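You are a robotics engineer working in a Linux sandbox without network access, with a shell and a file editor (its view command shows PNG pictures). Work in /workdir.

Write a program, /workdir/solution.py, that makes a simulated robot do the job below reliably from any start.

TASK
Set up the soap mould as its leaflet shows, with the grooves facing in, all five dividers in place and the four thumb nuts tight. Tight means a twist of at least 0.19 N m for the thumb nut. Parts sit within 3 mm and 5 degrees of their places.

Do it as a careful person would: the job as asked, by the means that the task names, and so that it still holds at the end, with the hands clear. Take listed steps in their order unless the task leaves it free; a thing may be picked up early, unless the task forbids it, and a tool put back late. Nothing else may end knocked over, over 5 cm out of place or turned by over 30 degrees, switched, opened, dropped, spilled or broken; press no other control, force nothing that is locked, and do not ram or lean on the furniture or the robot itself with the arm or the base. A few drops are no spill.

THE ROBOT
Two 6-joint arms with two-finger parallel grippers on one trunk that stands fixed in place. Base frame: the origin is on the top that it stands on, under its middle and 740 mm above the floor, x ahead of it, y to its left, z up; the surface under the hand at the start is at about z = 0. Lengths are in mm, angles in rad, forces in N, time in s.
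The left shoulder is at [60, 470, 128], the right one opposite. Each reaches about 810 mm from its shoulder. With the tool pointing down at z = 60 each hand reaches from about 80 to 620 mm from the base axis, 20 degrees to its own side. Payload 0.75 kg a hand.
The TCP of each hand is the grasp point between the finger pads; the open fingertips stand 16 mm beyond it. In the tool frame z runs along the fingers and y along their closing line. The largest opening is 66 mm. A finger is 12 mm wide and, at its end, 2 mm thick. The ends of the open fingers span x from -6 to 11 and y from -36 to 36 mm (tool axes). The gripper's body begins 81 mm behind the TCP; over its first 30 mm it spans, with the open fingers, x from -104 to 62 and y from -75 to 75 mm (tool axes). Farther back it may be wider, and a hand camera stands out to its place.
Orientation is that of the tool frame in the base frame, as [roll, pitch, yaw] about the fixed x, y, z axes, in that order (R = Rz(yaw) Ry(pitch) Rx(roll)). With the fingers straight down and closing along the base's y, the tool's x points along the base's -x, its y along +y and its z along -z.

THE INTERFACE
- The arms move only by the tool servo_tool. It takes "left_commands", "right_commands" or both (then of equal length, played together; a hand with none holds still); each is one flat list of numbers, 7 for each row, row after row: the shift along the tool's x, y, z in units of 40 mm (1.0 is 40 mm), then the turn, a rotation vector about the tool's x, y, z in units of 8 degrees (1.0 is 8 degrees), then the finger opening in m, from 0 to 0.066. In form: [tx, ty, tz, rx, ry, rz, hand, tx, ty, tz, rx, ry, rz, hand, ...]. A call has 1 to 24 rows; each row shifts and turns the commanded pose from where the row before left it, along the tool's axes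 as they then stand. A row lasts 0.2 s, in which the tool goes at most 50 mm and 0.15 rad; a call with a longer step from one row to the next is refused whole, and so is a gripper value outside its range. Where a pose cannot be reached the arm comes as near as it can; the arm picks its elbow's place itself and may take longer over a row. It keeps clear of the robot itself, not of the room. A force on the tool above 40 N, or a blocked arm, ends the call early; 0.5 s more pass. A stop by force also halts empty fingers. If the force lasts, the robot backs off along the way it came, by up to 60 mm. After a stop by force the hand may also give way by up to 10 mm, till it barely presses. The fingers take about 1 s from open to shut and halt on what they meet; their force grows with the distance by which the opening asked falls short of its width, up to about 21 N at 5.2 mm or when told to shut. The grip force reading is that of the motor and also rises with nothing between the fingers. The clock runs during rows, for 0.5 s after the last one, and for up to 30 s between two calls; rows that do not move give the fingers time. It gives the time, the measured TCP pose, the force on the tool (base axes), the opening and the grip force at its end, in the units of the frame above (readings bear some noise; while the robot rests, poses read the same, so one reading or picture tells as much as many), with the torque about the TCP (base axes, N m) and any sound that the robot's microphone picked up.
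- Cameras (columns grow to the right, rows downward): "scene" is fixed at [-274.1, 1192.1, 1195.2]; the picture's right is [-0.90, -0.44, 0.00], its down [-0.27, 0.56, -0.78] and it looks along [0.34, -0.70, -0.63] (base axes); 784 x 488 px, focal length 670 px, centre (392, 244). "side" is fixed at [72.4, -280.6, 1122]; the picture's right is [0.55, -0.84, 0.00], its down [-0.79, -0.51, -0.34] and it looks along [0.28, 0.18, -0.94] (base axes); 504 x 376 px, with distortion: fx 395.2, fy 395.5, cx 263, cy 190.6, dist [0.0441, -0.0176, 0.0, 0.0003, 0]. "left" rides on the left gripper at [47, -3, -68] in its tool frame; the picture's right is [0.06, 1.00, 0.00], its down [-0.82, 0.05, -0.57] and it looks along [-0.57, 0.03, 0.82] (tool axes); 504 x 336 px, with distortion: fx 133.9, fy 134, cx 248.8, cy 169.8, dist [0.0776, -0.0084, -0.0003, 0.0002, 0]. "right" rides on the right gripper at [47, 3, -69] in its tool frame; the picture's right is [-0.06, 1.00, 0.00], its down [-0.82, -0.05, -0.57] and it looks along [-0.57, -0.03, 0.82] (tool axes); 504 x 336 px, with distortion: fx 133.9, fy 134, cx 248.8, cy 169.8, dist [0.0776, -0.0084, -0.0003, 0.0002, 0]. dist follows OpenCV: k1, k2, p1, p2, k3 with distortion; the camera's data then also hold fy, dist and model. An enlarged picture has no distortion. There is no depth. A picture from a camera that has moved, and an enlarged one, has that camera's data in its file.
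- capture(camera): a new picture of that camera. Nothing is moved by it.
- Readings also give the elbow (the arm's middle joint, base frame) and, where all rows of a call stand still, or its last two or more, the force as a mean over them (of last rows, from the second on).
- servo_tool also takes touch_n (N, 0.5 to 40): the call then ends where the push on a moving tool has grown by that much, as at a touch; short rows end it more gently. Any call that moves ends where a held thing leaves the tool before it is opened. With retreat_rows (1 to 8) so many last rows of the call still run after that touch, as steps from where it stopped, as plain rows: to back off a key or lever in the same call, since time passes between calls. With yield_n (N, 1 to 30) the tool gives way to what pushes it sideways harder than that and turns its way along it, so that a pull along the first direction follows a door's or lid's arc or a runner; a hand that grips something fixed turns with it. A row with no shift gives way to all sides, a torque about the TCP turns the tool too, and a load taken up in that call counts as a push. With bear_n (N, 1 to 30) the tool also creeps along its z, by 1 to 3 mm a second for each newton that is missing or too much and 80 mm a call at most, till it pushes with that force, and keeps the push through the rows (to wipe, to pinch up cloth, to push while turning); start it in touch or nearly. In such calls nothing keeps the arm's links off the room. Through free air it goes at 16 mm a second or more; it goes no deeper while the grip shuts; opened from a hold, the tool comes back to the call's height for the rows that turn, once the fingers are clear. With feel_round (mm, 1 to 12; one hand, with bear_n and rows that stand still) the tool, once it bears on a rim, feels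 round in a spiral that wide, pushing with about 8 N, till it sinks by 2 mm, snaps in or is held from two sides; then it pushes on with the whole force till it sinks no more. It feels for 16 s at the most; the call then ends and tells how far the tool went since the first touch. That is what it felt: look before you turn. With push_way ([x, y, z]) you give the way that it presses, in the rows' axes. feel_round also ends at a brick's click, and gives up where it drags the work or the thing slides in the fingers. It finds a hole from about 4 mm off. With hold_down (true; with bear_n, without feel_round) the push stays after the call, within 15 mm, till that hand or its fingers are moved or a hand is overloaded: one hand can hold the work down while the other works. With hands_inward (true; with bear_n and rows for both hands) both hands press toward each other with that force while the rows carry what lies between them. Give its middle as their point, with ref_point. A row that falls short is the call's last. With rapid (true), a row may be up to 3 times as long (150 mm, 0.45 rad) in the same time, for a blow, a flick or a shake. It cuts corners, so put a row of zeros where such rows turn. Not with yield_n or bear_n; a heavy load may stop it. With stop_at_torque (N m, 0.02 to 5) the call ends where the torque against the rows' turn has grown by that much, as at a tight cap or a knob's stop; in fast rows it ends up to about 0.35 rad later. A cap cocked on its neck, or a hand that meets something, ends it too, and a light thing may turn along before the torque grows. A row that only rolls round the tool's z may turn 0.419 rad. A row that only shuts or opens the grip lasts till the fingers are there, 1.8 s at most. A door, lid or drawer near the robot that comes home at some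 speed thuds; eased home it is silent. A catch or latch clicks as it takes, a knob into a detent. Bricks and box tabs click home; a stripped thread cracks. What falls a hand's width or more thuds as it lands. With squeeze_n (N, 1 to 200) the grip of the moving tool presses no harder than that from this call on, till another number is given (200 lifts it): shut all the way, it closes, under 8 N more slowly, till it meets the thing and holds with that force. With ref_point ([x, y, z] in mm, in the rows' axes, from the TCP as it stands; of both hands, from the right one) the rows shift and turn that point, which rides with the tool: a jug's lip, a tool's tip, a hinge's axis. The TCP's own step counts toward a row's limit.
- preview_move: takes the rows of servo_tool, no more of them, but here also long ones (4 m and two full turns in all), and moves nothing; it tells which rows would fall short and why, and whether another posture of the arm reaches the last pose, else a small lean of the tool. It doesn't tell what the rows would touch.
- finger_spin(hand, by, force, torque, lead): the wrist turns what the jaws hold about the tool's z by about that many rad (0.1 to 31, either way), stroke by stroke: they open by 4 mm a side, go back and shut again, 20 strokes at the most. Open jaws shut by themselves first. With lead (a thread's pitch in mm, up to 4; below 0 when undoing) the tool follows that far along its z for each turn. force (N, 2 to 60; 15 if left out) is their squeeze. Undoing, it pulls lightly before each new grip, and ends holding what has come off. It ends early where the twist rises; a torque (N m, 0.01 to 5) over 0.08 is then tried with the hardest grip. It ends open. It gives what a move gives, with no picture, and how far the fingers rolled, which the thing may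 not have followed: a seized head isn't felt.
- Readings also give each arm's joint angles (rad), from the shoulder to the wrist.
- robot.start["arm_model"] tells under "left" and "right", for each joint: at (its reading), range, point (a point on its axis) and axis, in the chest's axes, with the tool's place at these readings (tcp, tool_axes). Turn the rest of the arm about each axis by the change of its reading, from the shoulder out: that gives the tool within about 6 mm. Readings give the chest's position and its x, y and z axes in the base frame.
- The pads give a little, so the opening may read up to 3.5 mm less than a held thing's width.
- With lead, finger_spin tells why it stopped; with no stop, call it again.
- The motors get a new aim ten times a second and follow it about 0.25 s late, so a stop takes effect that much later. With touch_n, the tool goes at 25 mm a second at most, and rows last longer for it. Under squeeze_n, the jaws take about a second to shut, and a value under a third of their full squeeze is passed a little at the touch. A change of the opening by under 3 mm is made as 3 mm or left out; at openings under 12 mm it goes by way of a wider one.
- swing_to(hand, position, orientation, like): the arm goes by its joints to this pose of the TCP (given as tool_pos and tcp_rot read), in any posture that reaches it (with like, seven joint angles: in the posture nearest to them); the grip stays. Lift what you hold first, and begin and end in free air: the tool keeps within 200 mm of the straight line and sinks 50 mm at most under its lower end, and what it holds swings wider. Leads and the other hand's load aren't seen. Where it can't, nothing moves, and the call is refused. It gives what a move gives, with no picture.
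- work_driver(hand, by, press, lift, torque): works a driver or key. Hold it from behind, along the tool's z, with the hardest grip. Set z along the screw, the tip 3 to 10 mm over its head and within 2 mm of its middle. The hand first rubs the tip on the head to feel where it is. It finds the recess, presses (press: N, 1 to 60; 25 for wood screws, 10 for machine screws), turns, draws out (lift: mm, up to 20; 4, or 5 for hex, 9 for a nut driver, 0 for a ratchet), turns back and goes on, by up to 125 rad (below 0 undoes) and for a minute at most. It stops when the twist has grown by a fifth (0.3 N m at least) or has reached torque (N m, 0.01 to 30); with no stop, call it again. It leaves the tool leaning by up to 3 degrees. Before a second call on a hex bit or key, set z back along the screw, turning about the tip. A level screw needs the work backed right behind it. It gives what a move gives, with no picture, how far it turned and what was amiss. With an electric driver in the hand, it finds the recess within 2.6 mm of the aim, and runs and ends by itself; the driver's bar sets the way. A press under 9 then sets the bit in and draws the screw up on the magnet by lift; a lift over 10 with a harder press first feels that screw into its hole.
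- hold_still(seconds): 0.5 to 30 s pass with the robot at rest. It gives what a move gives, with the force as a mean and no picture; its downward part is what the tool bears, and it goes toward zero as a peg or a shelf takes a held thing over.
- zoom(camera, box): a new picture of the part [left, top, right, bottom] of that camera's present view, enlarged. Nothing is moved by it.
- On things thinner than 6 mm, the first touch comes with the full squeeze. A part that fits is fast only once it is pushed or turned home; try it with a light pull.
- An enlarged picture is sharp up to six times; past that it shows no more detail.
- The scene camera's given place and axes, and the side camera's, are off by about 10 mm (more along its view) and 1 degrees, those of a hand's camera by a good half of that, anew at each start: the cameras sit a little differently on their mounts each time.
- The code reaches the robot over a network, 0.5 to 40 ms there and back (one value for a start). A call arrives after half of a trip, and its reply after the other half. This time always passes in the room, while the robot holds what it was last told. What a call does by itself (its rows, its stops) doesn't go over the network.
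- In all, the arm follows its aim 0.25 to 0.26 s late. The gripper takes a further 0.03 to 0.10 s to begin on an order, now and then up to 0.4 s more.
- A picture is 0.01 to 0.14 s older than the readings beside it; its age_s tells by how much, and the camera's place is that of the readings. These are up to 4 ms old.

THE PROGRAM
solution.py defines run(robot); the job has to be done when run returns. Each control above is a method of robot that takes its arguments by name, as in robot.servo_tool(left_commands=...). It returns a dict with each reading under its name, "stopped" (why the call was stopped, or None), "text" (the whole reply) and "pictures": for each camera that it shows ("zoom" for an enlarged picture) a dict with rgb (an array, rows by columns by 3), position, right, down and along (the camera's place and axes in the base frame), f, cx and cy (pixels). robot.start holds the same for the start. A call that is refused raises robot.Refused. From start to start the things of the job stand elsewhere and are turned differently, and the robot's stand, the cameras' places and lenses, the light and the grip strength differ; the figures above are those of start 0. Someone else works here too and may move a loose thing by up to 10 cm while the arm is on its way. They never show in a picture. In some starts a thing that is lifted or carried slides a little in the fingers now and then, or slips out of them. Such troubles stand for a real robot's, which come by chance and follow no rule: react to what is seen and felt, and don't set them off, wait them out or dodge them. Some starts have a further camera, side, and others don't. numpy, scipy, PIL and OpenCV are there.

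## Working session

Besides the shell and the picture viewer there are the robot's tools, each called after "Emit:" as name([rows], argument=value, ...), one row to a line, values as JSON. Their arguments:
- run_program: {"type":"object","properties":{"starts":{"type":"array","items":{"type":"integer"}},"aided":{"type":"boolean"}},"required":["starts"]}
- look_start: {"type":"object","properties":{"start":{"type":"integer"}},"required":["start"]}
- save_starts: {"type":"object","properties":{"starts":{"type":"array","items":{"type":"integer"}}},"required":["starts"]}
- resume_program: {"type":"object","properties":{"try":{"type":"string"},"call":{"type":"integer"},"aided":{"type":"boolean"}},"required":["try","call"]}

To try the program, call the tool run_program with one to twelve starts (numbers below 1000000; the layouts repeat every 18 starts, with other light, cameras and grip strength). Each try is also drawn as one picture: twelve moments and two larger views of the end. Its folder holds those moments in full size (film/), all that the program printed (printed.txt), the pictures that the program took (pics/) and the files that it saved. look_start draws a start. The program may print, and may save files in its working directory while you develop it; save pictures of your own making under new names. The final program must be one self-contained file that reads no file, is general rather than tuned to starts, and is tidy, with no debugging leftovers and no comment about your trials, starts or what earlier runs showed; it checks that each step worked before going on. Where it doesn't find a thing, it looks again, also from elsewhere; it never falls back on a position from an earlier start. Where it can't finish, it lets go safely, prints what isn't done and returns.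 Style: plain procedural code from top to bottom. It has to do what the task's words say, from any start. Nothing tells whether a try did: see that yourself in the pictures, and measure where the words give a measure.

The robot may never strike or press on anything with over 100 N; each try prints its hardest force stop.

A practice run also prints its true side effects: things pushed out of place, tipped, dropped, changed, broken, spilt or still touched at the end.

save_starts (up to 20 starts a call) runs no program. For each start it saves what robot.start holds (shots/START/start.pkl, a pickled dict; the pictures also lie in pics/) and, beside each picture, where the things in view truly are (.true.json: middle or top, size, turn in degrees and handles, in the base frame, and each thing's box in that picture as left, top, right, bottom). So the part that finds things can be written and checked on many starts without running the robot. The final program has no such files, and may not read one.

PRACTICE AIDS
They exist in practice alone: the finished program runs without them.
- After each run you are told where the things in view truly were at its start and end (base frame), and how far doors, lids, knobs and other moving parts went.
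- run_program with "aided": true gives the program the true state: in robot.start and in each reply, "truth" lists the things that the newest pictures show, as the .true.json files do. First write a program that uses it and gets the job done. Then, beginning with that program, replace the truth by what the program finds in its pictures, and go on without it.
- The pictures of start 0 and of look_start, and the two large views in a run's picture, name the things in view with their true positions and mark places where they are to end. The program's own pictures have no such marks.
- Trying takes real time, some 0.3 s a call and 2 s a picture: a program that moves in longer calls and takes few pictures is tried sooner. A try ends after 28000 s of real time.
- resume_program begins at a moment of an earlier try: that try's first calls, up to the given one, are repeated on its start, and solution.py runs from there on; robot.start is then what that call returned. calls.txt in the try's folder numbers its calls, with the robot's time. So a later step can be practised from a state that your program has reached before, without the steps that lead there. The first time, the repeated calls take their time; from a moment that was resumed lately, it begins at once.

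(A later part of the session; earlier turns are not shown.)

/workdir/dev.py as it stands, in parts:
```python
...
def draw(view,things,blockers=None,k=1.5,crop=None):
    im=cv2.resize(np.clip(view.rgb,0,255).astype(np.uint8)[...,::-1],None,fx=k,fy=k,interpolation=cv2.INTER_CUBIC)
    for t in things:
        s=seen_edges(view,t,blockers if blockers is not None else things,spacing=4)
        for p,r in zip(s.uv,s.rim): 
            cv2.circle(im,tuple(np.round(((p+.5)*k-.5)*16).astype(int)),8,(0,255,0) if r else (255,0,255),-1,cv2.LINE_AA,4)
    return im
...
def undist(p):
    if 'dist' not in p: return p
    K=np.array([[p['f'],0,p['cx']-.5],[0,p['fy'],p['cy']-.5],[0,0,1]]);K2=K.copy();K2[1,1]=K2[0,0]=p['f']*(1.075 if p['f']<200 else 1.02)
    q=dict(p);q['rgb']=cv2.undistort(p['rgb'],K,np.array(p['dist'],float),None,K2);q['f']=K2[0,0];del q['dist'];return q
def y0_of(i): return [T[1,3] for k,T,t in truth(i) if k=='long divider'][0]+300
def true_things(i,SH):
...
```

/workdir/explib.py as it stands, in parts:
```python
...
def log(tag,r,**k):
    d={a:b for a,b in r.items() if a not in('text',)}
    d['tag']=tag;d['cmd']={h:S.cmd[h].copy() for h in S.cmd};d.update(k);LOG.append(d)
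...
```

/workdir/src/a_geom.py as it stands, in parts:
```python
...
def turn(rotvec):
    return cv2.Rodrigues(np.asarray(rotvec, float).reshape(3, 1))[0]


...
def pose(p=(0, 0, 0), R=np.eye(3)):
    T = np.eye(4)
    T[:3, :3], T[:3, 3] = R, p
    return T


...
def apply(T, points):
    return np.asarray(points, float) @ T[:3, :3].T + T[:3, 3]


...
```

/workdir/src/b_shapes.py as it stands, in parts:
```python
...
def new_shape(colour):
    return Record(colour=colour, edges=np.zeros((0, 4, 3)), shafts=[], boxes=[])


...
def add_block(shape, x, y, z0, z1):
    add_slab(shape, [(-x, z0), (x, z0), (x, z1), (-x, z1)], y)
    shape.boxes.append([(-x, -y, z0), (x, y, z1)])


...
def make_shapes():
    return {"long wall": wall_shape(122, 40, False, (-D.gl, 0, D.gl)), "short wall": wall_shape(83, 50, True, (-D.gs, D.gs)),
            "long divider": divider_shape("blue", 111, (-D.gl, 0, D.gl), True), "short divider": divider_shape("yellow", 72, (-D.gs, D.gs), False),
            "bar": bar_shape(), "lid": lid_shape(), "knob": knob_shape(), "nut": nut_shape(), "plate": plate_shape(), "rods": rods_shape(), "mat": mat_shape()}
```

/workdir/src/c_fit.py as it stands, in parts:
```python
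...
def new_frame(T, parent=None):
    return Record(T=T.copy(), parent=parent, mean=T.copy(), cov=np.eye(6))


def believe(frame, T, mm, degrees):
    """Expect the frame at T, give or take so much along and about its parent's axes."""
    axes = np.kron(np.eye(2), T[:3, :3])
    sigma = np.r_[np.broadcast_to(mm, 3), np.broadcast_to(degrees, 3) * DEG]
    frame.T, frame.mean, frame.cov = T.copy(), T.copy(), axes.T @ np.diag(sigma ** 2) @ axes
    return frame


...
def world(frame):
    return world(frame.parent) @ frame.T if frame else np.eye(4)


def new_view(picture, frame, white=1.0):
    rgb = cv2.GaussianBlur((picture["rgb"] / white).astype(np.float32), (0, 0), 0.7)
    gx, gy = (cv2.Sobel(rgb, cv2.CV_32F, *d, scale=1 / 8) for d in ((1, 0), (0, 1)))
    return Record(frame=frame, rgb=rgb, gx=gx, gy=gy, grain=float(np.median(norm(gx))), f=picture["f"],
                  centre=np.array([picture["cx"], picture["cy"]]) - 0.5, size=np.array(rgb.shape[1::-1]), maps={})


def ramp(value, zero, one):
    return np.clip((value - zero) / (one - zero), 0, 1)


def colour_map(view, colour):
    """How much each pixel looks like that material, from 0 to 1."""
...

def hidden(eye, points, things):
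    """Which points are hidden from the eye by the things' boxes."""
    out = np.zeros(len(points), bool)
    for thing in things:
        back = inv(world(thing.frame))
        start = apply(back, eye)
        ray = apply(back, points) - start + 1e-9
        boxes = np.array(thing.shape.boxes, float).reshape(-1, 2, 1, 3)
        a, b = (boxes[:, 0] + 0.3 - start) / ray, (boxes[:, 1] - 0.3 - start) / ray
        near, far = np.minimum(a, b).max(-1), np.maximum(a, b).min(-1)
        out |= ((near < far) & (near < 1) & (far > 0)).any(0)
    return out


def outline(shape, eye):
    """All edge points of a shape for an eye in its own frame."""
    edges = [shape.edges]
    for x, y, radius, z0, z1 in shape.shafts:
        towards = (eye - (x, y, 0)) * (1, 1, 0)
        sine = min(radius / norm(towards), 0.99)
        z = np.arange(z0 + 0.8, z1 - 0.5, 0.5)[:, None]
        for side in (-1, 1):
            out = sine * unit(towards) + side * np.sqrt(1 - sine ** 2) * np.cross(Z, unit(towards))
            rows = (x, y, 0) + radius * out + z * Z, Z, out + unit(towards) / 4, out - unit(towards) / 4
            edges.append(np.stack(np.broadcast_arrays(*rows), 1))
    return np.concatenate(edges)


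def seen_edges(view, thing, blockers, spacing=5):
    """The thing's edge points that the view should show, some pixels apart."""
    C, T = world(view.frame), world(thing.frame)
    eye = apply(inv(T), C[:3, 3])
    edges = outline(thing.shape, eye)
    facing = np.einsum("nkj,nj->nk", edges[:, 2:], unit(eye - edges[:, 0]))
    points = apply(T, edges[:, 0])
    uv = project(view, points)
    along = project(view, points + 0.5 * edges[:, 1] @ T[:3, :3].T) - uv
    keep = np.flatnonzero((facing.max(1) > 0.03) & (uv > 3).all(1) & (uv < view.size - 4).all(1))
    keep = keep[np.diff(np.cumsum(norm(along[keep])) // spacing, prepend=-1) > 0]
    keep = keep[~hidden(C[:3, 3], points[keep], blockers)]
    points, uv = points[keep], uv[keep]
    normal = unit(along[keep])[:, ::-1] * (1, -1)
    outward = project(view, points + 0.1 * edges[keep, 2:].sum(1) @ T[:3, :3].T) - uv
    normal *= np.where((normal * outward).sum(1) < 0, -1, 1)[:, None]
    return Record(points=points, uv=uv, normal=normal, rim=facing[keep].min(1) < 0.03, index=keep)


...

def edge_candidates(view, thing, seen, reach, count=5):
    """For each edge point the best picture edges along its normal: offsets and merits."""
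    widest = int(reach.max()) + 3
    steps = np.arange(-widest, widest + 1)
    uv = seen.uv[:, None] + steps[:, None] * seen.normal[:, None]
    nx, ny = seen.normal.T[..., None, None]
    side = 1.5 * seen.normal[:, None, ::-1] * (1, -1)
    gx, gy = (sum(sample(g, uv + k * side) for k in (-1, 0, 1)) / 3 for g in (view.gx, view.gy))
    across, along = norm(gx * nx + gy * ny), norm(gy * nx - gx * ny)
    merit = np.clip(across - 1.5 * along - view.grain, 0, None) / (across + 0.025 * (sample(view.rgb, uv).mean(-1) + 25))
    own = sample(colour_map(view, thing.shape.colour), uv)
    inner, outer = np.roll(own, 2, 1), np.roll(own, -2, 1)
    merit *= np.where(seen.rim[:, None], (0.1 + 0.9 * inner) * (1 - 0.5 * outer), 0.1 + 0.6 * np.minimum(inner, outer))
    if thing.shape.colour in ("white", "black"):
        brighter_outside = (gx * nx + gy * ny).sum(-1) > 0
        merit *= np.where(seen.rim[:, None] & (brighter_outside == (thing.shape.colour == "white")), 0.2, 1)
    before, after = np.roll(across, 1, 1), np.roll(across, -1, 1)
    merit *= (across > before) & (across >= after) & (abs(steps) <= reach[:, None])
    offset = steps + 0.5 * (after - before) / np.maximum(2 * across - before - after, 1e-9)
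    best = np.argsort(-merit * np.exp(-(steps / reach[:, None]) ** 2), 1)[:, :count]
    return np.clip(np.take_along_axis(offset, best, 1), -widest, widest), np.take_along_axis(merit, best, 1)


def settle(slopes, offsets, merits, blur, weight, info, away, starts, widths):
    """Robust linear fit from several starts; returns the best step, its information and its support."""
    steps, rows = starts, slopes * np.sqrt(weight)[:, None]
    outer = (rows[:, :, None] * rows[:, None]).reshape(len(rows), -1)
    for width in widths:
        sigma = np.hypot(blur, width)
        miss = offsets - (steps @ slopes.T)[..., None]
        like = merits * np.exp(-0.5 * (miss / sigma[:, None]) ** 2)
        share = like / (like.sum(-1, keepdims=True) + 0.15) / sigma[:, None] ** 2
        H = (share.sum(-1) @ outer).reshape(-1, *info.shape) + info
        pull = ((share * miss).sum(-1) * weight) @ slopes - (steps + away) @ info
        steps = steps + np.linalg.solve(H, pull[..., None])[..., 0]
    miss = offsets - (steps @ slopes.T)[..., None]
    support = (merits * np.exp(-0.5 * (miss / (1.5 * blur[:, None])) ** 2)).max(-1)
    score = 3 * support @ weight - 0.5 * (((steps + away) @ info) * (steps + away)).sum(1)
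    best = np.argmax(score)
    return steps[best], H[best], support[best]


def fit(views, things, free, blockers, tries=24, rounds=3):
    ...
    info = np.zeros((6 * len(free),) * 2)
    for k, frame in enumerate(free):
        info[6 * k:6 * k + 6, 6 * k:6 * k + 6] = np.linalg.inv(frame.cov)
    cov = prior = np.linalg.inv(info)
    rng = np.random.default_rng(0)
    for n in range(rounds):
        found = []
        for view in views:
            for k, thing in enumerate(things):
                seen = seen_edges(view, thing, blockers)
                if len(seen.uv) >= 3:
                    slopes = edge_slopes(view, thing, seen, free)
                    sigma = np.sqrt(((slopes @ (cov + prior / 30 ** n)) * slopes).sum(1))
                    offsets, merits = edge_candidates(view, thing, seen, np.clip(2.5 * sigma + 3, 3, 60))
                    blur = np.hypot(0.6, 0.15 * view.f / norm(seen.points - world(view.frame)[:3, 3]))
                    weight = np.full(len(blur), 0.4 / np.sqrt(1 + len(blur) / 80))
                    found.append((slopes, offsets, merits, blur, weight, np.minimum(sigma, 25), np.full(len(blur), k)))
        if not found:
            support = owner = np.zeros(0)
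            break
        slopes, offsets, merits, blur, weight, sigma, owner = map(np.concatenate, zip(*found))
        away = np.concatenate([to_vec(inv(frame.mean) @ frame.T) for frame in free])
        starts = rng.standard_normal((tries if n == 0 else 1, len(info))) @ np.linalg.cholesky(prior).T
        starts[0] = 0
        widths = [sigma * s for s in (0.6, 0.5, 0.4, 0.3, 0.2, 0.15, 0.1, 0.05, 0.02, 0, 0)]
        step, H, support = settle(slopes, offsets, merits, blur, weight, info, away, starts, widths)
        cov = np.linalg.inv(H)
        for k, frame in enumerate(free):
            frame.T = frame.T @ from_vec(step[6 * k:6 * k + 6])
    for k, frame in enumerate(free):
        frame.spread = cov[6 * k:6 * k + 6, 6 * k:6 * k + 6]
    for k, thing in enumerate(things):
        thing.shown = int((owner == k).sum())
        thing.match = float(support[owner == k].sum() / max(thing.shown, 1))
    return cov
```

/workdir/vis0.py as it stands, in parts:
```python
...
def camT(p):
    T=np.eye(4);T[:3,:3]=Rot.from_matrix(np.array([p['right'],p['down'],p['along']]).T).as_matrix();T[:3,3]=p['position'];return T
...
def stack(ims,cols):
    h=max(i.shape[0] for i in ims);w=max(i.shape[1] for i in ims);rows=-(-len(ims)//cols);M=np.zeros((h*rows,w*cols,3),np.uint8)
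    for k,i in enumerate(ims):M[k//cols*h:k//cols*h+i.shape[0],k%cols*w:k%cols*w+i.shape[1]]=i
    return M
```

View /workdir/v/a.png

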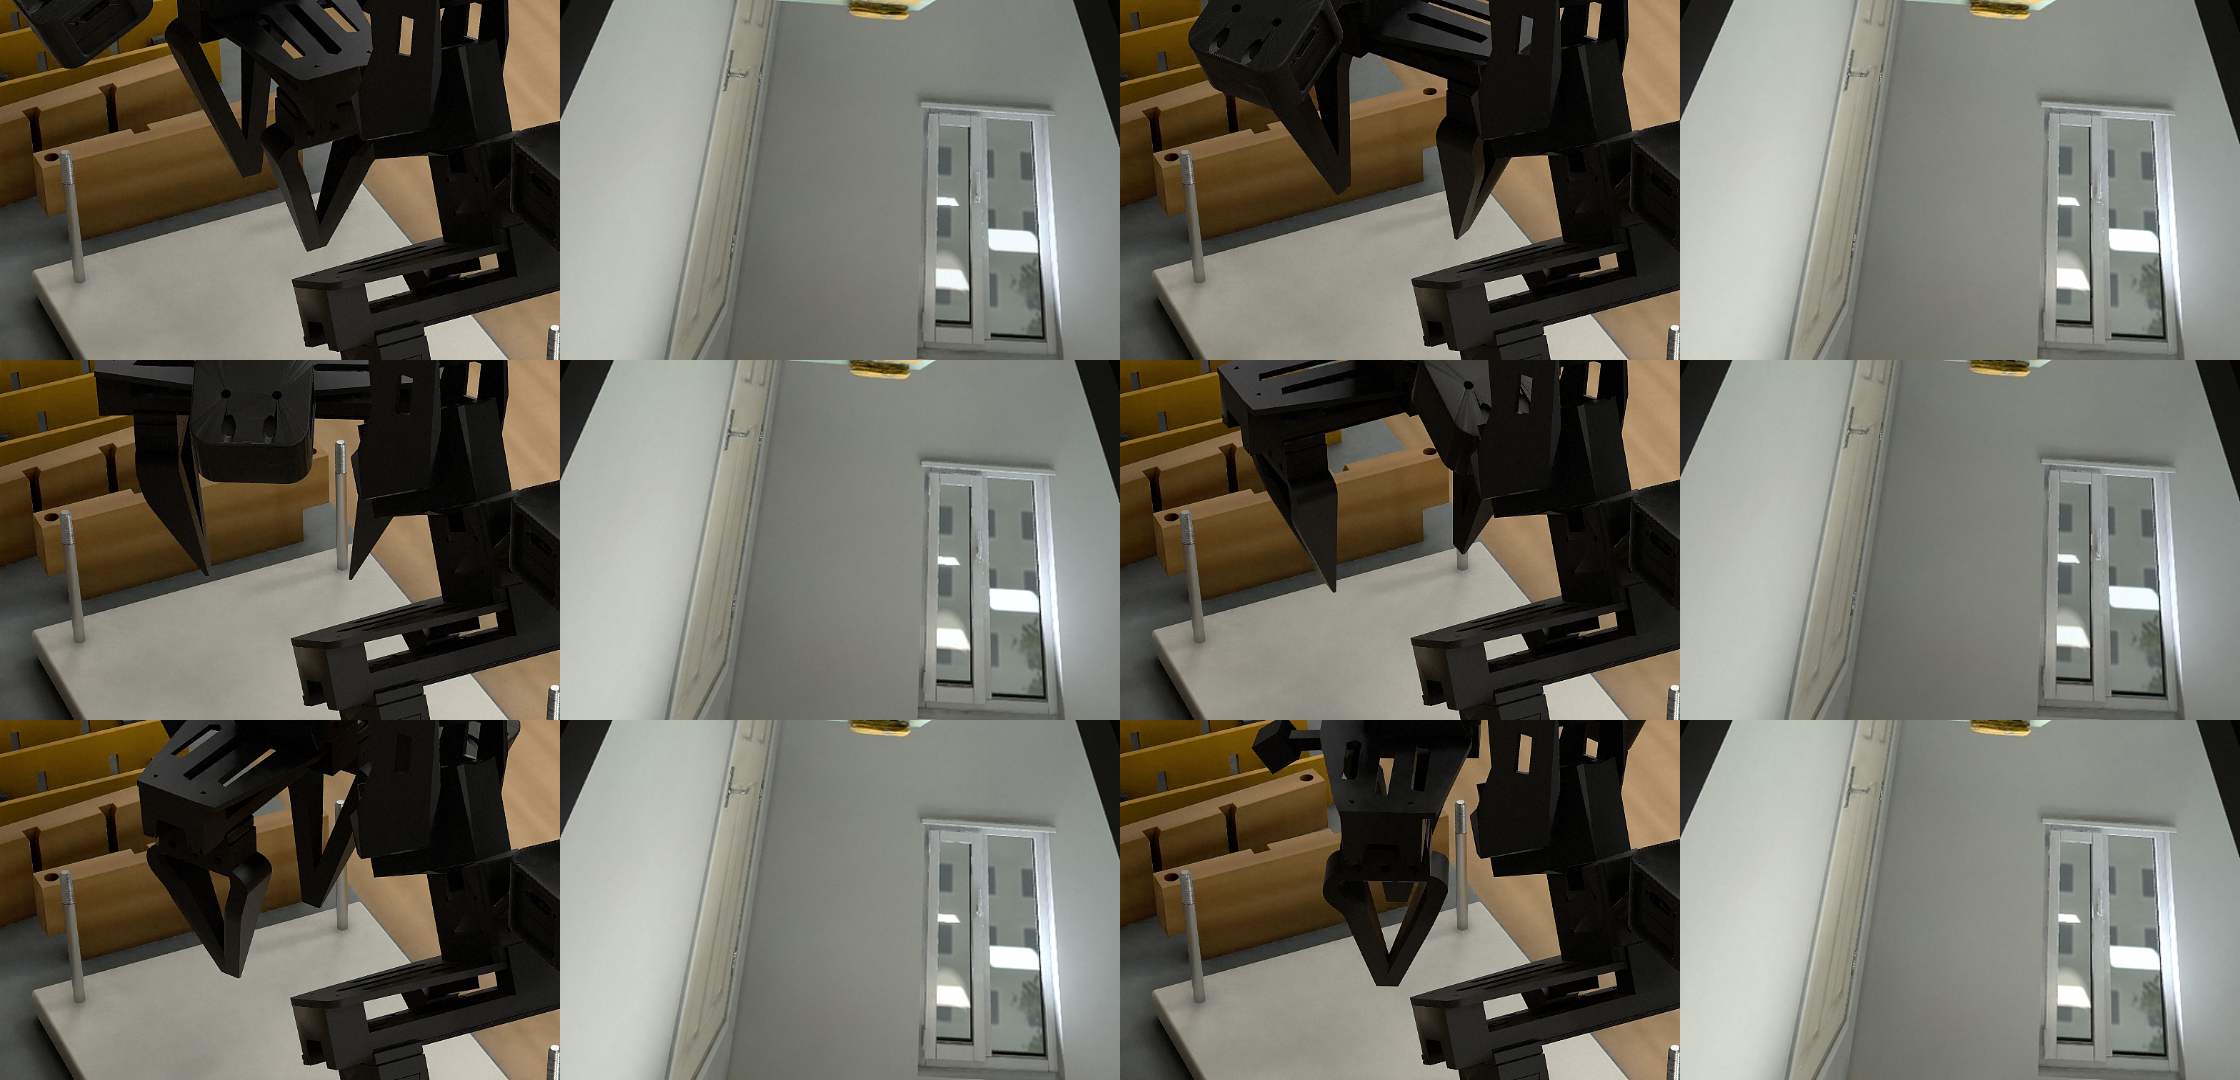

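```bash
cd /workdir
cat > t3.py <<'E'
from dev import *
# leaflet: orthophotos on its foot line and a fit of a white board
SH=make_shapes();ims=[]
for i in (0,11,10):
    L=pickle.load(open(f'runs/005_start{i}/log.pkl','rb'));things=true_things(i,SH);y0=y0_of(i)
    V=[]
    for c in('scene','side'):
        p=[d['pictures'][c] for d in L if d['tag']=='cap' and d['cam']==c][0];p=undist(p)
        fr=believe(new_frame(np.eye(4)),camT(p),12,1);v=new_view(p,fr);fit([v],things,[fr],things,tries=60);V.append(v)
    b=new_shape('white');add_block(b,210,1,-148,148)
    fr=believe(new_frame(np.eye(4)),pose((575+148*np.sin(.45),y0,148*np.cos(.45)),turn(.45*Y)@turn(Z*np.pi/2)),15,6);t=Record(shape=b,frame=fr)
    fit(V,[t],[fr],things,tries=100);print(i,y0,fr.T[:3,3],fr.T[:3,2],fr.T[:3,0],t.match,apply(fr.T,[(210,0,-148),(-210,0,-148),(210,0,148)]).round().tolist())
    ims+=[cv2.resize(draw(v,[t],[],1),(700,480)) for v in V]
cv2.imwrite('v/a.png',stack(ims[::2]+ims[1::2],3))
E
python t3.py
```

```text
0 -105.0 [ 652.03 -104.67  136.58] [ 0.52 -0.    0.85] [0. 1. 0.] 0.511924407351164 [[576.0, 106.0, 11.0], [574.0, -314.0, 10.0], [730.0, 105.0, 263.0]]
11 45.0 [652.78  45.26 136.  ] [ 0.51 -0.    0.86] [0. 1. 0.] 0.5089030791432914 [[578.0, 256.0, 9.0], [577.0, -164.0, 8.0], [729.0, 255.0, 264.0]]
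10 -5.0 [652.49  -4.42 136.  ] [0.51 0.   0.86] [-0.  1. -0.] 0.5462944085491009 [[577.0, 205.0, 8.0], [578.0, -215.0, 9.0], [727.0, 206.0, 263.0]]
```

```bash
cd /workdir && mkdir -p old && cp -r src old/src1 && mv m?.py e?.py t?.py old/ && cat > src/a_geom.py <<'E'
"""Sets up the soap mould: walls, dividers, lid, clamp bars and thumb nuts, in the leaflet's order.

The parts are found by fitting their shapes to the pictures, and the same fits calibrate cameras
and arms. All poses are 4 x 4 matrices in the mould's frame (origin on the table under the middle
of the base plate, y along its long side), in mm and rad.
"""
from types import SimpleNamespace as Record

import cv2
import numpy as np
from scipy.spatial.transform import Rotation

# ---------------------------------------------------------------- poses

X, Y, Z = np.eye(3)
DEG = np.pi / 180
DOWN = np.diag([-1.0, 1, -1])


def norm(v):
    return np.sqrt(np.square(v).sum(-1))


def unit(v):
    return np.asarray(v, float) / (norm(v)[..., None] + 1e-12)


def ramp(value, zero, one):
    return np.clip((value - zero) / (one - zero), 0, 1)


def turn(rv):
    return cv2.Rodrigues(np.asarray(rv, float).reshape(3, 1))[0]


def rotvec(R):
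    return Rotation.from_matrix(R).as_rotvec()


def pose(p=(0, 0, 0), R=np.eye(3)):
    T = np.eye(4)
    T[:3, :3], T[:3, 3] = R, p
    return T


def level(x, y, z, yaw=0):
    return pose((x, y, z), turn(yaw * DEG * Z))


def inv(T):
    return pose(-T[:3, :3].T @ T[:3, 3], T[:3, :3].T)


def apply(T, points):
    return np.asarray(points, float) @ T[:3, :3].T + T[:3, 3]


def shifted(T, d):
    return pose(T[:3, 3] + d, T[:3, :3])


def turned(T, rv, about):
    """T turned by the rotation vector rv about a point."""
    R = turn(rv)
    return pose(about + R @ (T[:3, 3] - about), R @ T[:3, :3])


def from_vec(v):
    return pose(v[:3], turn(v[3:]))


def to_vec(T):
    return np.r_[T[:3, 3], rotvec(T[:3, :3])]


def between(A, B, share):
    step = rotvec(A[:3, :3].T @ B[:3, :3])
    return pose(A[:3, 3] + share * (B[:3, 3] - A[:3, 3]), A[:3, :3] @ turn(share * step))


def gap(A, B):
    """Distance and angle between two poses."""
    return norm(A[:3, 3] - B[:3, 3]), norm(rotvec(A[:3, :3].T @ B[:3, :3]))


def tilt(T):
    return np.arccos(np.clip(T[2, 2], -1, 1))

E
cat > src/b_shapes.py <<'E'

# ---------------------------------------------------------------- the kit
# A shape has edge points (place, tangent, the normals of the two faces), round shafts whose
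# outline depends on the view, and boxes that stand for its bulk. A part's origin is its
# middle, with x along it and any grooves on its +y side.

MAT_TOP, PLATE_TOP, LID_TOP, ROD_TOP = 10, 26, 76, 102.6
ROD_X, ROD_Y = 75, 114
LONG_GROOVES, SHORT_GROOVES = (-54, 0, 54), (-23, 23)


def new_shape(colour):
    return Record(colour=colour, edges=np.zeros((0, 4, 3)), shafts=[], boxes=[])


def add_line(shape, a, b, n1, n2):
    a, b = np.array(a, float), np.array(b, float)
    length = norm(b - a)
    trim = min(0.8, length / 4) / length
    t = np.linspace(trim, 1 - trim, int(2 * length) + 1)[:, None]
    rows = np.broadcast_arrays(a + t * (b - a), unit(b - a), unit(n1), unit(n2))
    shape.edges = np.concatenate([shape.edges, np.stack(rows, 1)])


def add_ring(shape, centre, radius, face, outward=1):
    t = np.linspace(0, 2 * np.pi, int(radius * 4 * np.pi), endpoint=False)[:, None]
    out = np.cos(t) * X + np.sin(t) * Y
    rows = np.broadcast_arrays(np.array(centre) + radius * out, np.cross(Z, out), face * Z, outward * out)
    shape.edges = np.concatenate([shape.edges, np.stack(rows, 1)])


def add_shaft(shape, x, y, radius, z0, z1, rings=(1, -1)):
    shape.shafts.append((x, y, radius, z0, z1))
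    for face in rings:
        add_ring(shape, (x, y, z1 if face > 0 else z0), radius, face)
    for a, b in ((0.92, 0.37), (0.37, 0.92), (0.7, 0.7)):
        shape.boxes.append([(x - a * radius, y - b * radius, z0), (x + a * radius, y + b * radius, z1)])


def add_slab(shape, corners, half, gaps=()):
    """A board with these anticlockwise x-z corners; the level edges of its +y face have gaps."""
    points = np.array([(x, 0, z) for x, z in corners], float)
    ends = np.roll(points, -1, 0)
    normals = np.cross(Y, unit(ends - points))
    for a, b, n, before in zip(points, ends, normals, np.roll(normals, 1, 0)):
        add_line(shape, a - half * Y, a + half * Y, n, before)
        add_line(shape, a - half * Y, b - half * Y, n, -Y)
        cuts = [a[0], b[0]]
        if abs(n[2]) > 0.9:
            cuts = sorted(cuts + [x for g in gaps for x in g if min(cuts) < x < max(cuts)])
        for x0, x1 in zip(cuts[::2], cuts[1::2]):
            add_line(shape, (x0, half, a[2]), (x1, half, b[2]), n, Y)


def block_shape(colour, x, y, z0, z1):
    shape = new_shape(colour)
    add_slab(shape, [(-x, z0), (x, z0), (x, z1), (-x, z1)], y)
    shape.boxes.append([(-x, -y, z0), (x, y, z1)])
    return shape


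def wall_shapes(half, top, ears_up, grooves):
    shape, body, lap = new_shape("wood"), half - 16.5, 20.1 - top
    if ears_up:
        right, ear = [(body, -top), (body, lap), (half, lap), (half, top)], (lap, top)
    else:
        right, ear = [(half, -top), (half, lap), (body, lap), (body, top)], (-top, lap)
    add_slab(shape, right + [(-x, z) for x, z in right[::-1]], 8, [(g - 4.5, g + 4.5) for g in grooves])
    shape.boxes += [[(-body, -8, -top), (body, 8, top)], [(-half, -8, ear[0]), (half, 8, ear[1])]]
    for side in (-1, 1):
        add_ring(shape, (side * (half - 8), 0, ear[1]), 3.8, 1, -1)
        add_ring(shape, (side * (half - 8), 0, ear[0]), 3.8, -1, -1)
        for g in grooves:
            add_line(shape, (g + side * 4.5, 8, top), (g + side * 4.5, 2, top), Z, -side * X)
            add_line(shape, (g + side * 2.6, 8, -top), (g + side * 2.6, 8, top - 6), Y, -side * X)
    for g in grooves:
        add_line(shape, (g - 4.5, 2, top), (g + 4.5, 2, top), Z, Y)
    return [shape]


def divider_shapes(colour, half, slots, slots_up):
    shape, side = new_shape(colour), [(4.6, 16), (2.6, 11), (2.6, -0.8)]
    corners = [(-half, -16), (half, -16), (half, 16)]
    for s in slots[::-1]:
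        corners += [(s + x, z) for x, z in side] + [(s - x, z) for x, z in side[::-1]]
    corners.append((-half, 16))
    add_slab(shape, corners if slots_up else [(-x, -z) for x, z in corners], 2)
    shape.boxes.append([(-half, -2, -16), (half, 2, 16)])
    return [shape]


def bar_shapes():
    shape = block_shape("brown", 122, 8, -6, 6)
    for side in (-1, 1):
        for face in (-1, 1):
            add_ring(shape, (side * ROD_Y, 0, 6 * face), 3.8, face, -1)
    return [shape]


def lid_shapes():
    board, knob = block_shape("wood", 105, 83, -15.3, -5.6), new_shape("brown")
    board.boxes.append([(-100, -62, -21.5), (100, 62, -15.3)])
    add_shaft(knob, 0, 0, 11.7, -5.6, 13.5, rings=(-1,))
    add_shaft(knob, 0, 0, 14.3, 13.5, 21.5)
    return [board, knob]


def nut_shapes():
    shape = new_shape("black")
    add_shaft(shape, 0, 0, 12.3, -3.5, 8)
    add_shaft(shape, 0, 0, 7.5, -8, -3.5, rings=(-1,))
    add_ring(shape, (0, 0, 8), 3.2, 1, -1)
    return [shape]


def base_shapes():
    rods = new_shape("steel")
    for x in (-ROD_X, ROD_X):
        for y in (-ROD_Y, ROD_Y):
            add_shaft(rods, x, y, 2.95, PLATE_TOP, ROD_TOP - 2, rings=(-1,))
            add_ring(rods, (x, y, ROD_TOP), 2, 1)
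    return [block_shape("white", 94.8, 133.8, 14.2, PLATE_TOP), rods]


SHAPES = {"long wall": wall_shapes(122, 20, False, LONG_GROOVES),
          "short wall": wall_shapes(83, 25, True, SHORT_GROOVES),
          "long divider": divider_shapes("blue", 111, LONG_GROOVES, True),
          "short divider": divider_shapes("yellow", 72, SHORT_GROOVES, False),
          "lid": lid_shapes(), "bar": bar_shapes(), "nut": nut_shapes(), "base": base_shapes(),
          "mat": [block_shape("grey", 179.8, 439.8, 0, MAT_TOP)],
          "leaflet": [block_shape("white", 210, 1, -148, 148)]}
BOXES = {kind: np.array([box for shape in shapes for box in shape.boxes], float) for kind, shapes in SHAPES.items()}
HALF = {kind: boxes[:, 1].max(0) for kind, boxes in BOXES.items()}

# The leaflet's steps: where the parts of each kind end, and how far above that they first engage.
JOB = {"long wall": (ROD_TOP - PLATE_TOP, [level(ROD_X, 0, 46, 90), level(-ROD_X, 0, 46, -90)]),
       "short wall": (ROD_TOP - 46, [level(0, ROD_Y, 51, 180), level(0, -ROD_Y, 51, 0)]),
       "long divider": (50, [level(x, 0, 42, 90) for x in SHORT_GROOVES]),
       "short divider": (40, [level(0, y, 42) for y in LONG_GROOVES]),
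       "lid": (10, [level(0, 0, 81.5, 90)]),
       "bar": (ROD_TOP - LID_TOP, [level(x, 0, 82, 90) for x in (ROD_X, -ROD_X)]),
       "nut": (ROD_TOP - 88, [level(x, y, 96) for x in (ROD_X, -ROD_X) for y in (ROD_Y, -ROD_Y)])}

E
python - <<'E'
s=open('/workdir/src/c_fit.py').read()
s=s.replace('''def ramp(value, zero, one):
    return np.clip((value - zero) / (one - zero), 0, 1)


''','')
s=s.replace('''def new_view(picture, frame, white=1.0):
    rgb = cv2.GaussianBlur((picture["rgb"] / white).astype(np.float32), (0, 0), 0.7)
    gx, gy = (cv2.Sobel(rgb, cv2.CV_32F, *d, scale=1 / 8) for d in ((1, 0), (0, 1)))
    return Record(frame=frame, rgb=rgb, gx=gx, gy=gy, grain=float(np.median(norm(gx))), f=picture["f"],
                  centre=np.array([picture["cx"], picture["cy"]]) - 0.5, size=np.array(rgb.shape[1::-1]), maps={})
''','''def new_thing(kind, T):
    return Record(kind=kind, shapes=SHAPES[kind], frame=new_frame(T), goal=None, shown=0, match=0)


def new_view(picture, frame, white, balls):
    """A picture with its camera's frame, and the balls (in that frame) that stand for the robot."""
    rgb = cv2.GaussianBlur((picture["rgb"] / white).astype(np.float32), (0, 0), 0.7)
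    gx, gy = (cv2.Sobel(rgb, cv2.CV_32F, *d, scale=1 / 8) for d in ((1, 0), (0, 1)))
    return Record(frame=frame, rgb=rgb, gx=gx, gy=gy, grain=float(np.median(norm(gx[::3, ::3]))), maps={},
                  f=picture["f"], centre=np.array([picture["cx"], picture["cy"]]) - 0.5,
                  size=np.array(rgb.shape[1::-1]), balls=balls[norm(balls[:, :3]) > balls[:, 3] + 3])
''')
a=s.index('def hidden(');b=s.index('def outline(')
s=s[:a]+'''def hidden(view, points, things):
    """Which points the robot or the things hide from the view."""
    C = world(view.frame)
    local = apply(inv(C), points)
    depth = unit(local) @ view.balls[:, :3].T
    inside = (view.balls[:, :3] ** 2).sum(1) - depth ** 2 < view.balls[:, 3] ** 2
    out = (inside & (depth > 0) & (depth < norm(local)[:, None])).any(1)
    for thing in things:
        back = inv(world(thing.frame))
        start = apply(back, C[:3, 3])
        ray = (apply(back, points) - start + 1e-9).T[:, None]
        low, high = (BOXES[thing.kind] + [[0.3], [-0.3]] - start).transpose(1, 2, 0)[..., None]
        near, far = np.minimum(low / ray, high / ray).max(0), np.maximum(low / ray, high / ray).min(0)
        out |= ((near < far) & (near < 1) & (far > 0)).any(0)
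    return out


'''+s[b:]
s=s.replace('def seen_edges(view, thing, blockers, spacing=5):\n    """The thing\'s edge points that the view should show, some pixels apart."""','def seen_edges(view, thing, shape, blockers):\n    """The edge points of one of a thing\'s shapes that the view should show, 5 pixels apart."""')
s=s.replace('outline(thing.shape, eye)','outline(shape, eye)').replace('// spacing','// 5').replace('hidden(C[:3, 3], points[keep], blockers)','hidden(view, points[keep], blockers)')
s=s.replace('return Record(points=points, uv=uv, normal=normal, rim=facing[keep].min(1) < 0.03, index=keep)','return Record(points=points, uv=uv, normal=normal, rim=facing[keep].min(1) < 0.03, colour=shape.colour)')
s=s.replace('def edge_candidates(view, thing, seen, reach, count=5):','def edge_candidates(view, seen, reach):').replace('thing.shape.colour','seen.colour').replace('[:, :count]','[:, :5]')
s=s.replace('def settle(slopes','def solve_edges(slopes').replace('= settle(slopes','= solve_edges(slopes')
s=s.replace('''            for k, thing in enumerate(things):
                seen = seen_edges(view, thing, blockers)
''','''            for k, thing, shape in [(k, thing, shape) for k, thing in enumerate(things) for shape in thing.shapes]:
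                seen = seen_edges(view, thing, shape, blockers)
''').replace('edge_candidates(view, thing, seen,','edge_candidates(view, seen,')
s=s.replace('''    C, T = world(view.frame), world(thing.frame)
    eye = apply(inv(T), C[:3, 3])
''','''    T = world(thing.frame)
    eye = apply(inv(T), world(view.frame)[:3, 3])
''').replace('''    return cov
''','')
open('/workdir/src/c_fit.py','w').write(s+'\n')
E
cat > src/d_arm.py <<'E'

# ---------------------------------------------------------------- the arms

UPPER_ARM, FOREARM, HAND = np.array([60.0, 0, 300]), 300, 200
JOINT_LOW, JOINT_HIGH = np.array([(-2.0, -1.5, 0.3, -2.4, 0.2, -2.93), (2.0, 1.2, 2.9, 2.4, 2.15, 2.93)])
SPAN = 594                                        # farthest that the wrist is taken from the shoulder
SAG = np.array([0, 20, 11, 0, 0, 0]) / 1000       # how far the joints hang below their command
PAD = np.array([3.0, 0, 13])                      # where the fingers touch, in the tool frame
# An arm's errors: the pose of its stand, the zeros of its joints, the give of two of them, and a
# small remainder at the tool that holds only near the present pose.
ARM_SPREAD = np.r_[[10] * 3, [0.012] * 3, [0.05] * 6, [0.008] * 2, [0.7] * 3, [0.0025] * 3]

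cell = Record(robot=None, reading=None, arms=[], cameras=[], things=[])


def forward(q):
    upper = turn(q[0] * Z) @ turn(q[1] * Y)
    fore = upper @ turn(q[2] * Y)
    R = fore @ turn(q[3] * Z) @ turn(q[4] * Y) @ turn(q[5] * Z)
    return pose(upper @ UPPER_ARM + FOREARM * fore[:, 2] + HAND * R[:, 2], R)


def wrist_of(T):
    return T[..., :3, 3] - HAND * T[..., :3, 2]


def inverse(T):
    """Joint angles for one tool pose or an array of them, given from the shoulder."""
    wrist, upper, crook = wrist_of(T), norm(UPPER_ARM), np.arctan2(UPPER_ARM[0], UPPER_ARM[2])
    x, y, z = np.moveaxis(wrist, -1, 0)
    bend = np.arccos(np.clip((norm(wrist) ** 2 - upper ** 2 - FOREARM ** 2) / (2 * upper * FOREARM), -1, 1))
    lift = np.arctan2(np.hypot(x, y), z) - np.arctan2(FOREARM * np.sin(bend), upper + FOREARM * np.cos(bend))
    heading = np.arctan2(y, x)
    fore = Rotation.from_euler("ZY", np.stack([heading, lift + bend], -1).reshape(-1, 2)).as_matrix()
    W = fore.transpose(0, 2, 1).reshape(T[..., :3, :3].shape) @ T[..., :3, :3]
    return np.stack([heading, lift - crook, bend + crook, np.arctan2(W[..., 1, 2], W[..., 0, 2]),
                     np.arccos(np.clip(W[..., 2, 2], -1, 1)), np.arctan2(W[..., 2, 1], -W[..., 2, 0])], -1)


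def joint_errors(q, error):
    give = np.zeros_like(q)
    give[..., 1], give[..., 2] = np.sin(q[..., 1]) * error[12], np.sin(q[..., 1] + q[..., 2]) * error[13]
    return error[6:12] + give


def tool_at(arm, q, error):
    """Where the tool truly is at these joint readings."""
    return arm.root @ from_vec(error[:6]) @ forward(q + joint_errors(q, error)) @ from_vec(error[14:])


def joints_for(arm, T):
    """The joint readings at which the tool truly is at T."""
    q = inverse(inv(arm.root @ from_vec(arm.error[:6])) @ T @ inv(from_vec(arm.error[14:])))
    return q - joint_errors(q, arm.error)


def shoulder_of(arm):
    return apply(arm.root, arm.error[:3])


def read_pose(reading, name):
    return pose(reading[name + "_tool_pos"], Rotation.from_euler("xyz", reading[name + "_tcp_rot"]).as_matrix())


def camera_pose(picture):
    axes = np.array([picture["right"], picture["down"], picture["along"]]).T
    return pose(picture["position"], Rotation.from_matrix(axes).as_matrix())


def new_arm(start, name):
    shoulder = np.add(start["arm_model"][name]["point"][1], start["chest position"])
    tool, picture = read_pose(start, name), start["pictures"][name]
    q = inverse(shifted(tool, -shoulder))
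    arm = Record(name=name, shoulder=shoulder, root=pose(shoulder), q=q, sent=forward(q - SAG), way=np.zeros(6),
                 play=np.array([4.5, 10, 8, 1.5, 1.5, 6]) / 1000, error=np.zeros(20), cov=np.diag(ARM_SPREAD ** 2),
                 frame=new_frame(tool), opening=66, width=66, load=None, parked=False)
    arm.camera = new_camera(name, picture, new_frame(inv(tool) @ camera_pose(picture), arm.frame))
    return arm


def new_camera(name, picture, frame):
    return Record(name=name, frame=frame, lens=picture, white=np.ones(3))


def note_reading(reading):
    cell.reading = reading
    for arm in cell.arms:
        q = inverse(shifted(read_pose(reading, arm.name), -arm.shoulder))
        moved = abs(q - arm.q).sum()
        if moved > 0.001:
            fade = np.r_[np.ones(14), np.full(6, 0.9 * np.exp(-moved / 0.5))]
            arm.error, arm.cov = arm.error * fade, arm.cov * np.outer(fade, fade) + np.diag((1 - fade ** 2) * ARM_SPREAD ** 2)
        arm.q, arm.width = q, reading[arm.name + "_width"]
        arm.frame.T = tool_at(arm, q, arm.error)


def expect_tool(arm):
    """Set the belief about the tool's frame from the calibration; returns how its errors act on it."""
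    T = arm.frame.T = arm.frame.mean = tool_at(arm, arm.q, arm.error)
    slopes = np.array([to_vec(inv(T) @ tool_at(arm, arm.q, arm.error + d)) for d in 1e-5 * np.eye(20)]).T / 1e-5
    arm.frame.cov = slopes @ arm.cov @ slopes.T
    return slopes


def learn(arm, slopes):
    """Take a fit of the tool's frame into the calibration."""
    frame = arm.frame
    gain = arm.cov @ slopes.T @ np.linalg.inv(frame.cov)
    step = gain @ to_vec(inv(frame.mean) @ frame.T)
    arm.error = arm.error + step
    arm.cov = arm.cov - gain @ (frame.cov - frame.spread) @ gain.T + np.diag((0.06 * step) ** 2)
    arm.error[14:] += to_vec(inv(tool_at(arm, arm.q, arm.error)) @ frame.T)


# ---------------------------------------------------------------- keeping clear
# The robot is a set of balls (x, y, z, radius); the things are their boxes.

def finger_balls():
    balls = []
    for back in (1, 3, 5.5, 8.5, 12, 16, 21, 27, 34, 42, 51, 61, 72):
        wide = min(back, 62)
        radius, low, high = 1 + 0.18 * wide, -1.8 - 0.42 * wide, 8.5 + 0.3 * wide
        for x in np.linspace(low + radius, high - radius, 4):
            balls.append((x, 0.08 * wide + radius, 16 - back, radius))
    return np.array(balls)


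FINGER = finger_balls()
BODY = np.array([(50, 0, -80, 16), (-82, 0, -106, 26), (-50, 0, -130, 25), (0, 0, -150, 42), (0, 0, -200, 40)]
                + [(x, y, -103, 22) for x in (-10, 10) for y in (-56, -28, 0, 28, 56)], float)


def moved_balls(T, balls):
    return np.c_[apply(T, balls[:, :3]), balls[:, 3]]


def hand_balls(opening):
    finger = FINGER + (0, opening / 2, 0, 0)
    return np.vstack([finger, finger * (1, -1, 1, 1), BODY])


def link_balls(arm, T):
    q = inverse(inv(arm.root) @ T)
    elbow = apply(arm.root, turn(q[0] * Z) @ turn(q[1] * Y) @ UPPER_ARM)
    shoulder = shoulder_of(arm)
    points = np.vstack([np.linspace(wrist_of(T), elbow, 8), np.linspace(elbow, shoulder, 8), [shoulder - 70 * Z]])
    return np.c_[points, [32] * 15 + [55, 90]]


def robot_balls(arms):
    return np.vstack([balls for arm in arms for balls in
                      (moved_balls(arm.frame.T, hand_balls(arm.width)), link_balls(arm, arm.frame.T))])


def body_balls(kind):
    """Points along the edges of a part's boxes."""
    points = []
    for low, high in BOXES[kind]:
        grid = np.stack(np.meshgrid(*[np.linspace(a, b, int((b - a) / 12) + 2) for a, b in zip(low, high)]), -1).reshape(-1, 3)
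        points += list(grid[(np.isclose(grid, low) | np.isclose(grid, high)).sum(1) >= 2])
    return np.c_[points, np.zeros(len(points))]


BULK = {kind: body_balls(kind) for kind in JOB}


def clearance(balls, things):
    """The least gap between the balls and the things or the table."""
    least = (balls[:, 2] - balls[:, 3]).min()
    for thing in things:
        local = apply(inv(world(thing.frame)), balls[:, :3])[:, None]
        beyond = np.maximum(BOXES[thing.kind][:, 0] - local, local - BOXES[thing.kind][:, 1])
        distance = norm(np.maximum(beyond, 0)) + np.minimum(beyond.max(-1), 0)
        least = min(least, (distance.min(1) - balls[:, 3]).min())
    return least


def others(thing):
    return [other for other in cell.things if other is not thing]


def room_at(arm, T):
    """The clearance that the hand, its load and the forearm would have at T."""
    balls = [moved_balls(T, hand_balls(arm.opening if arm.load is None else arm.width)), link_balls(arm, T)[:6]]
    if arm.load:
        balls.append(moved_balls(T @ arm.load.frame.T, BULK[arm.load.kind]))
    return clearance(np.vstack(balls), others(arm.load))


# ---------------------------------------------------------------- moving

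def send(arm, commands, **options):
    """Play rows through these commanded poses; tells whether they all ran."""
    rows = []
    for T in commands:
        distance, angle = gap(arm.sent, T)
        count, start = int(max(distance / 45, angle / 0.14)) + 1, arm.sent
        for k in range(count):
            next_pose = between(start, T, (k + 1) / count)
            step, arm.sent = to_vec(inv(arm.sent) @ next_pose), next_pose
            rows.append([*step[:3] / 40, *step[3:] / (8 * DEG), arm.opening / 1000])
    arm.parked = False
    for k in range(0, len(rows), 24):
        flat = [float(value) for row in rows[k:k + 24] for value in row]
        note_reading(cell.robot.servo_tool(**{arm.name + "_commands": flat}, **options))
        if cell.reading["stopped"]:
            print("   STOPPED", cell.reading["stopped"])  #D
            resync(arm)
            return False
    return True


def resync(arm):
    """Infer the commanded pose from the readings of an arm that came to rest in free air."""
    arm.sent = forward(arm.q + arm.way * arm.play - SAG)


def drive(arm, path, **options):
    """Take the tool along true poses, leading each joint by its friction."""
    commands, last = [], arm.q
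    for q in joints_for(arm, np.array(path)):
        arm.way, last = np.where(abs(q - last) > 0.0008, np.sign(q - last), arm.way), np.where(abs(q - last) > 0.0008, q, last)
        commands.append(forward(q + arm.way * arm.play - SAG))
    return send(arm, commands + commands[-1:], **options)


def settle(arm, T, within=0.6):
    """Bring the tool to T from a little above, till the readings agree."""
    for _ in range(5):
        q = joints_for(arm, T)
        arm.way = np.sign(joints_for(arm, shifted(T, -10 * Z)) - q + 0.0005)
        before, at = forward(q - arm.way * (arm.play + 0.004) - SAG), forward(q + arm.way * arm.play - SAG)
        send(arm, [before, before, at, at])
        resync(arm)
        print("      settle", (arm.frame.T[:3, 3] - T[:3, 3]).round(1), round(gap(arm.frame.T, T)[1] / DEG, 2))  #D
        if near_enough(arm.frame.T, T, within):
            break


def near_enough(A, B, within):
    return norm((A[:3, 3] - B[:3, 3]) * (1, 1, 0.4)) <= within and gap(A, B)[1] <= within / 100


def in_reach(arm, T):
    """T, drawn in toward the shoulder as far as is needed to reach it."""
    wrist = wrist_of(T) - shoulder_of(arm)
    excess = norm(wrist[:2]) - np.sqrt(max((SPAN + 4) ** 2 - wrist[2] ** 2, 0))
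    return shifted(T, -max(excess, 0) * unit(wrist * (1, 1, 0)))


def sweep(arm, A, B, step):
    """Poses on the straight line from A to B, spinning the way round that the wrist allows."""
    R, joints = B[:3, :3] @ A[:3, :3].T, joints_for(arm, B) - joints_for(arm, A)
    spin = np.arctan2(R[1, 0] - R[0, 1], R[0, 0] + R[1, 1])
    spin += 2 * np.pi * np.round((joints[0] - joints[5] - spin) / (2 * np.pi))
    swing = rotvec(turn(-spin * Z) @ R)
    count = int(max(gap(A, B)[0] / step, (abs(spin) + norm(swing)) / 0.11)) + 1
    return [pose(A[:3, 3] + s * (B[:3, 3] - A[:3, 3]), turn(s * spin * Z) @ turn(s * swing) @ A[:3, :3])
            for s in np.arange(1, count + 1) / count]


def move(arm, T, step=12, within=None):
    """A straight move through free air."""
    done = drive(arm, sweep(arm, arm.frame.T, T, step))
    resync(arm)
    if done and within and not near_enough(arm.frame.T, T, within):
        settle(arm, T, within)
    return done


def travel(arm, T, within=None):
    """Go up, across as low as the things allow, and down to T."""
    A = arm.frame.T
    for height in max(A[2, 3], T[2, 3]) + np.arange(0, 200, 10):
        up, over = (in_reach(arm, shifted(P, (height - P[2, 3]) * Z)) for P in (A, T))
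        across = [in_reach(arm, P) for P in sweep(arm, up, over, 26)]
        if all(room_at(arm, P) > 16 for P in [up] + across):
            break
    done = drive(arm, sweep(arm, A, up, 16) + across + [over] + sweep(arm, over, T, 12))
    resync(arm)
    if done and within:
        settle(arm, T, within)
    return done


def set_opening(arm, opening):
    if opening != arm.opening:
        arm.opening = opening
        send(arm, [arm.sent] * 3)


def park(arm):
    if not arm.parked:
        side = np.sign(arm.shoulder[1])
        arm.parked = travel(arm, arm.root @ pose((210, -30 * side, 80), DOWN))


def feel_friction(arm):
    """Measure how far each joint trails its command, by coming to one pose from both sides."""
    q, rests = arm.q, []
    for way in (-1, 1):
        send(arm, [forward(q - way * 0.03 - SAG)] * 2 + [forward(q - way * 0.012 - SAG)] + [forward(q - SAG)] * 2)
        rests.append(arm.q)
    arm.play, arm.way = np.clip((rests[0] - rests[1]) / 2, arm.play / 2, arm.play * 2), np.ones(6)
    print("play", arm.name, (rests[0] - rests[1]) * 500)  #D
    resync(arm)

E
```

```text
(no output)
```

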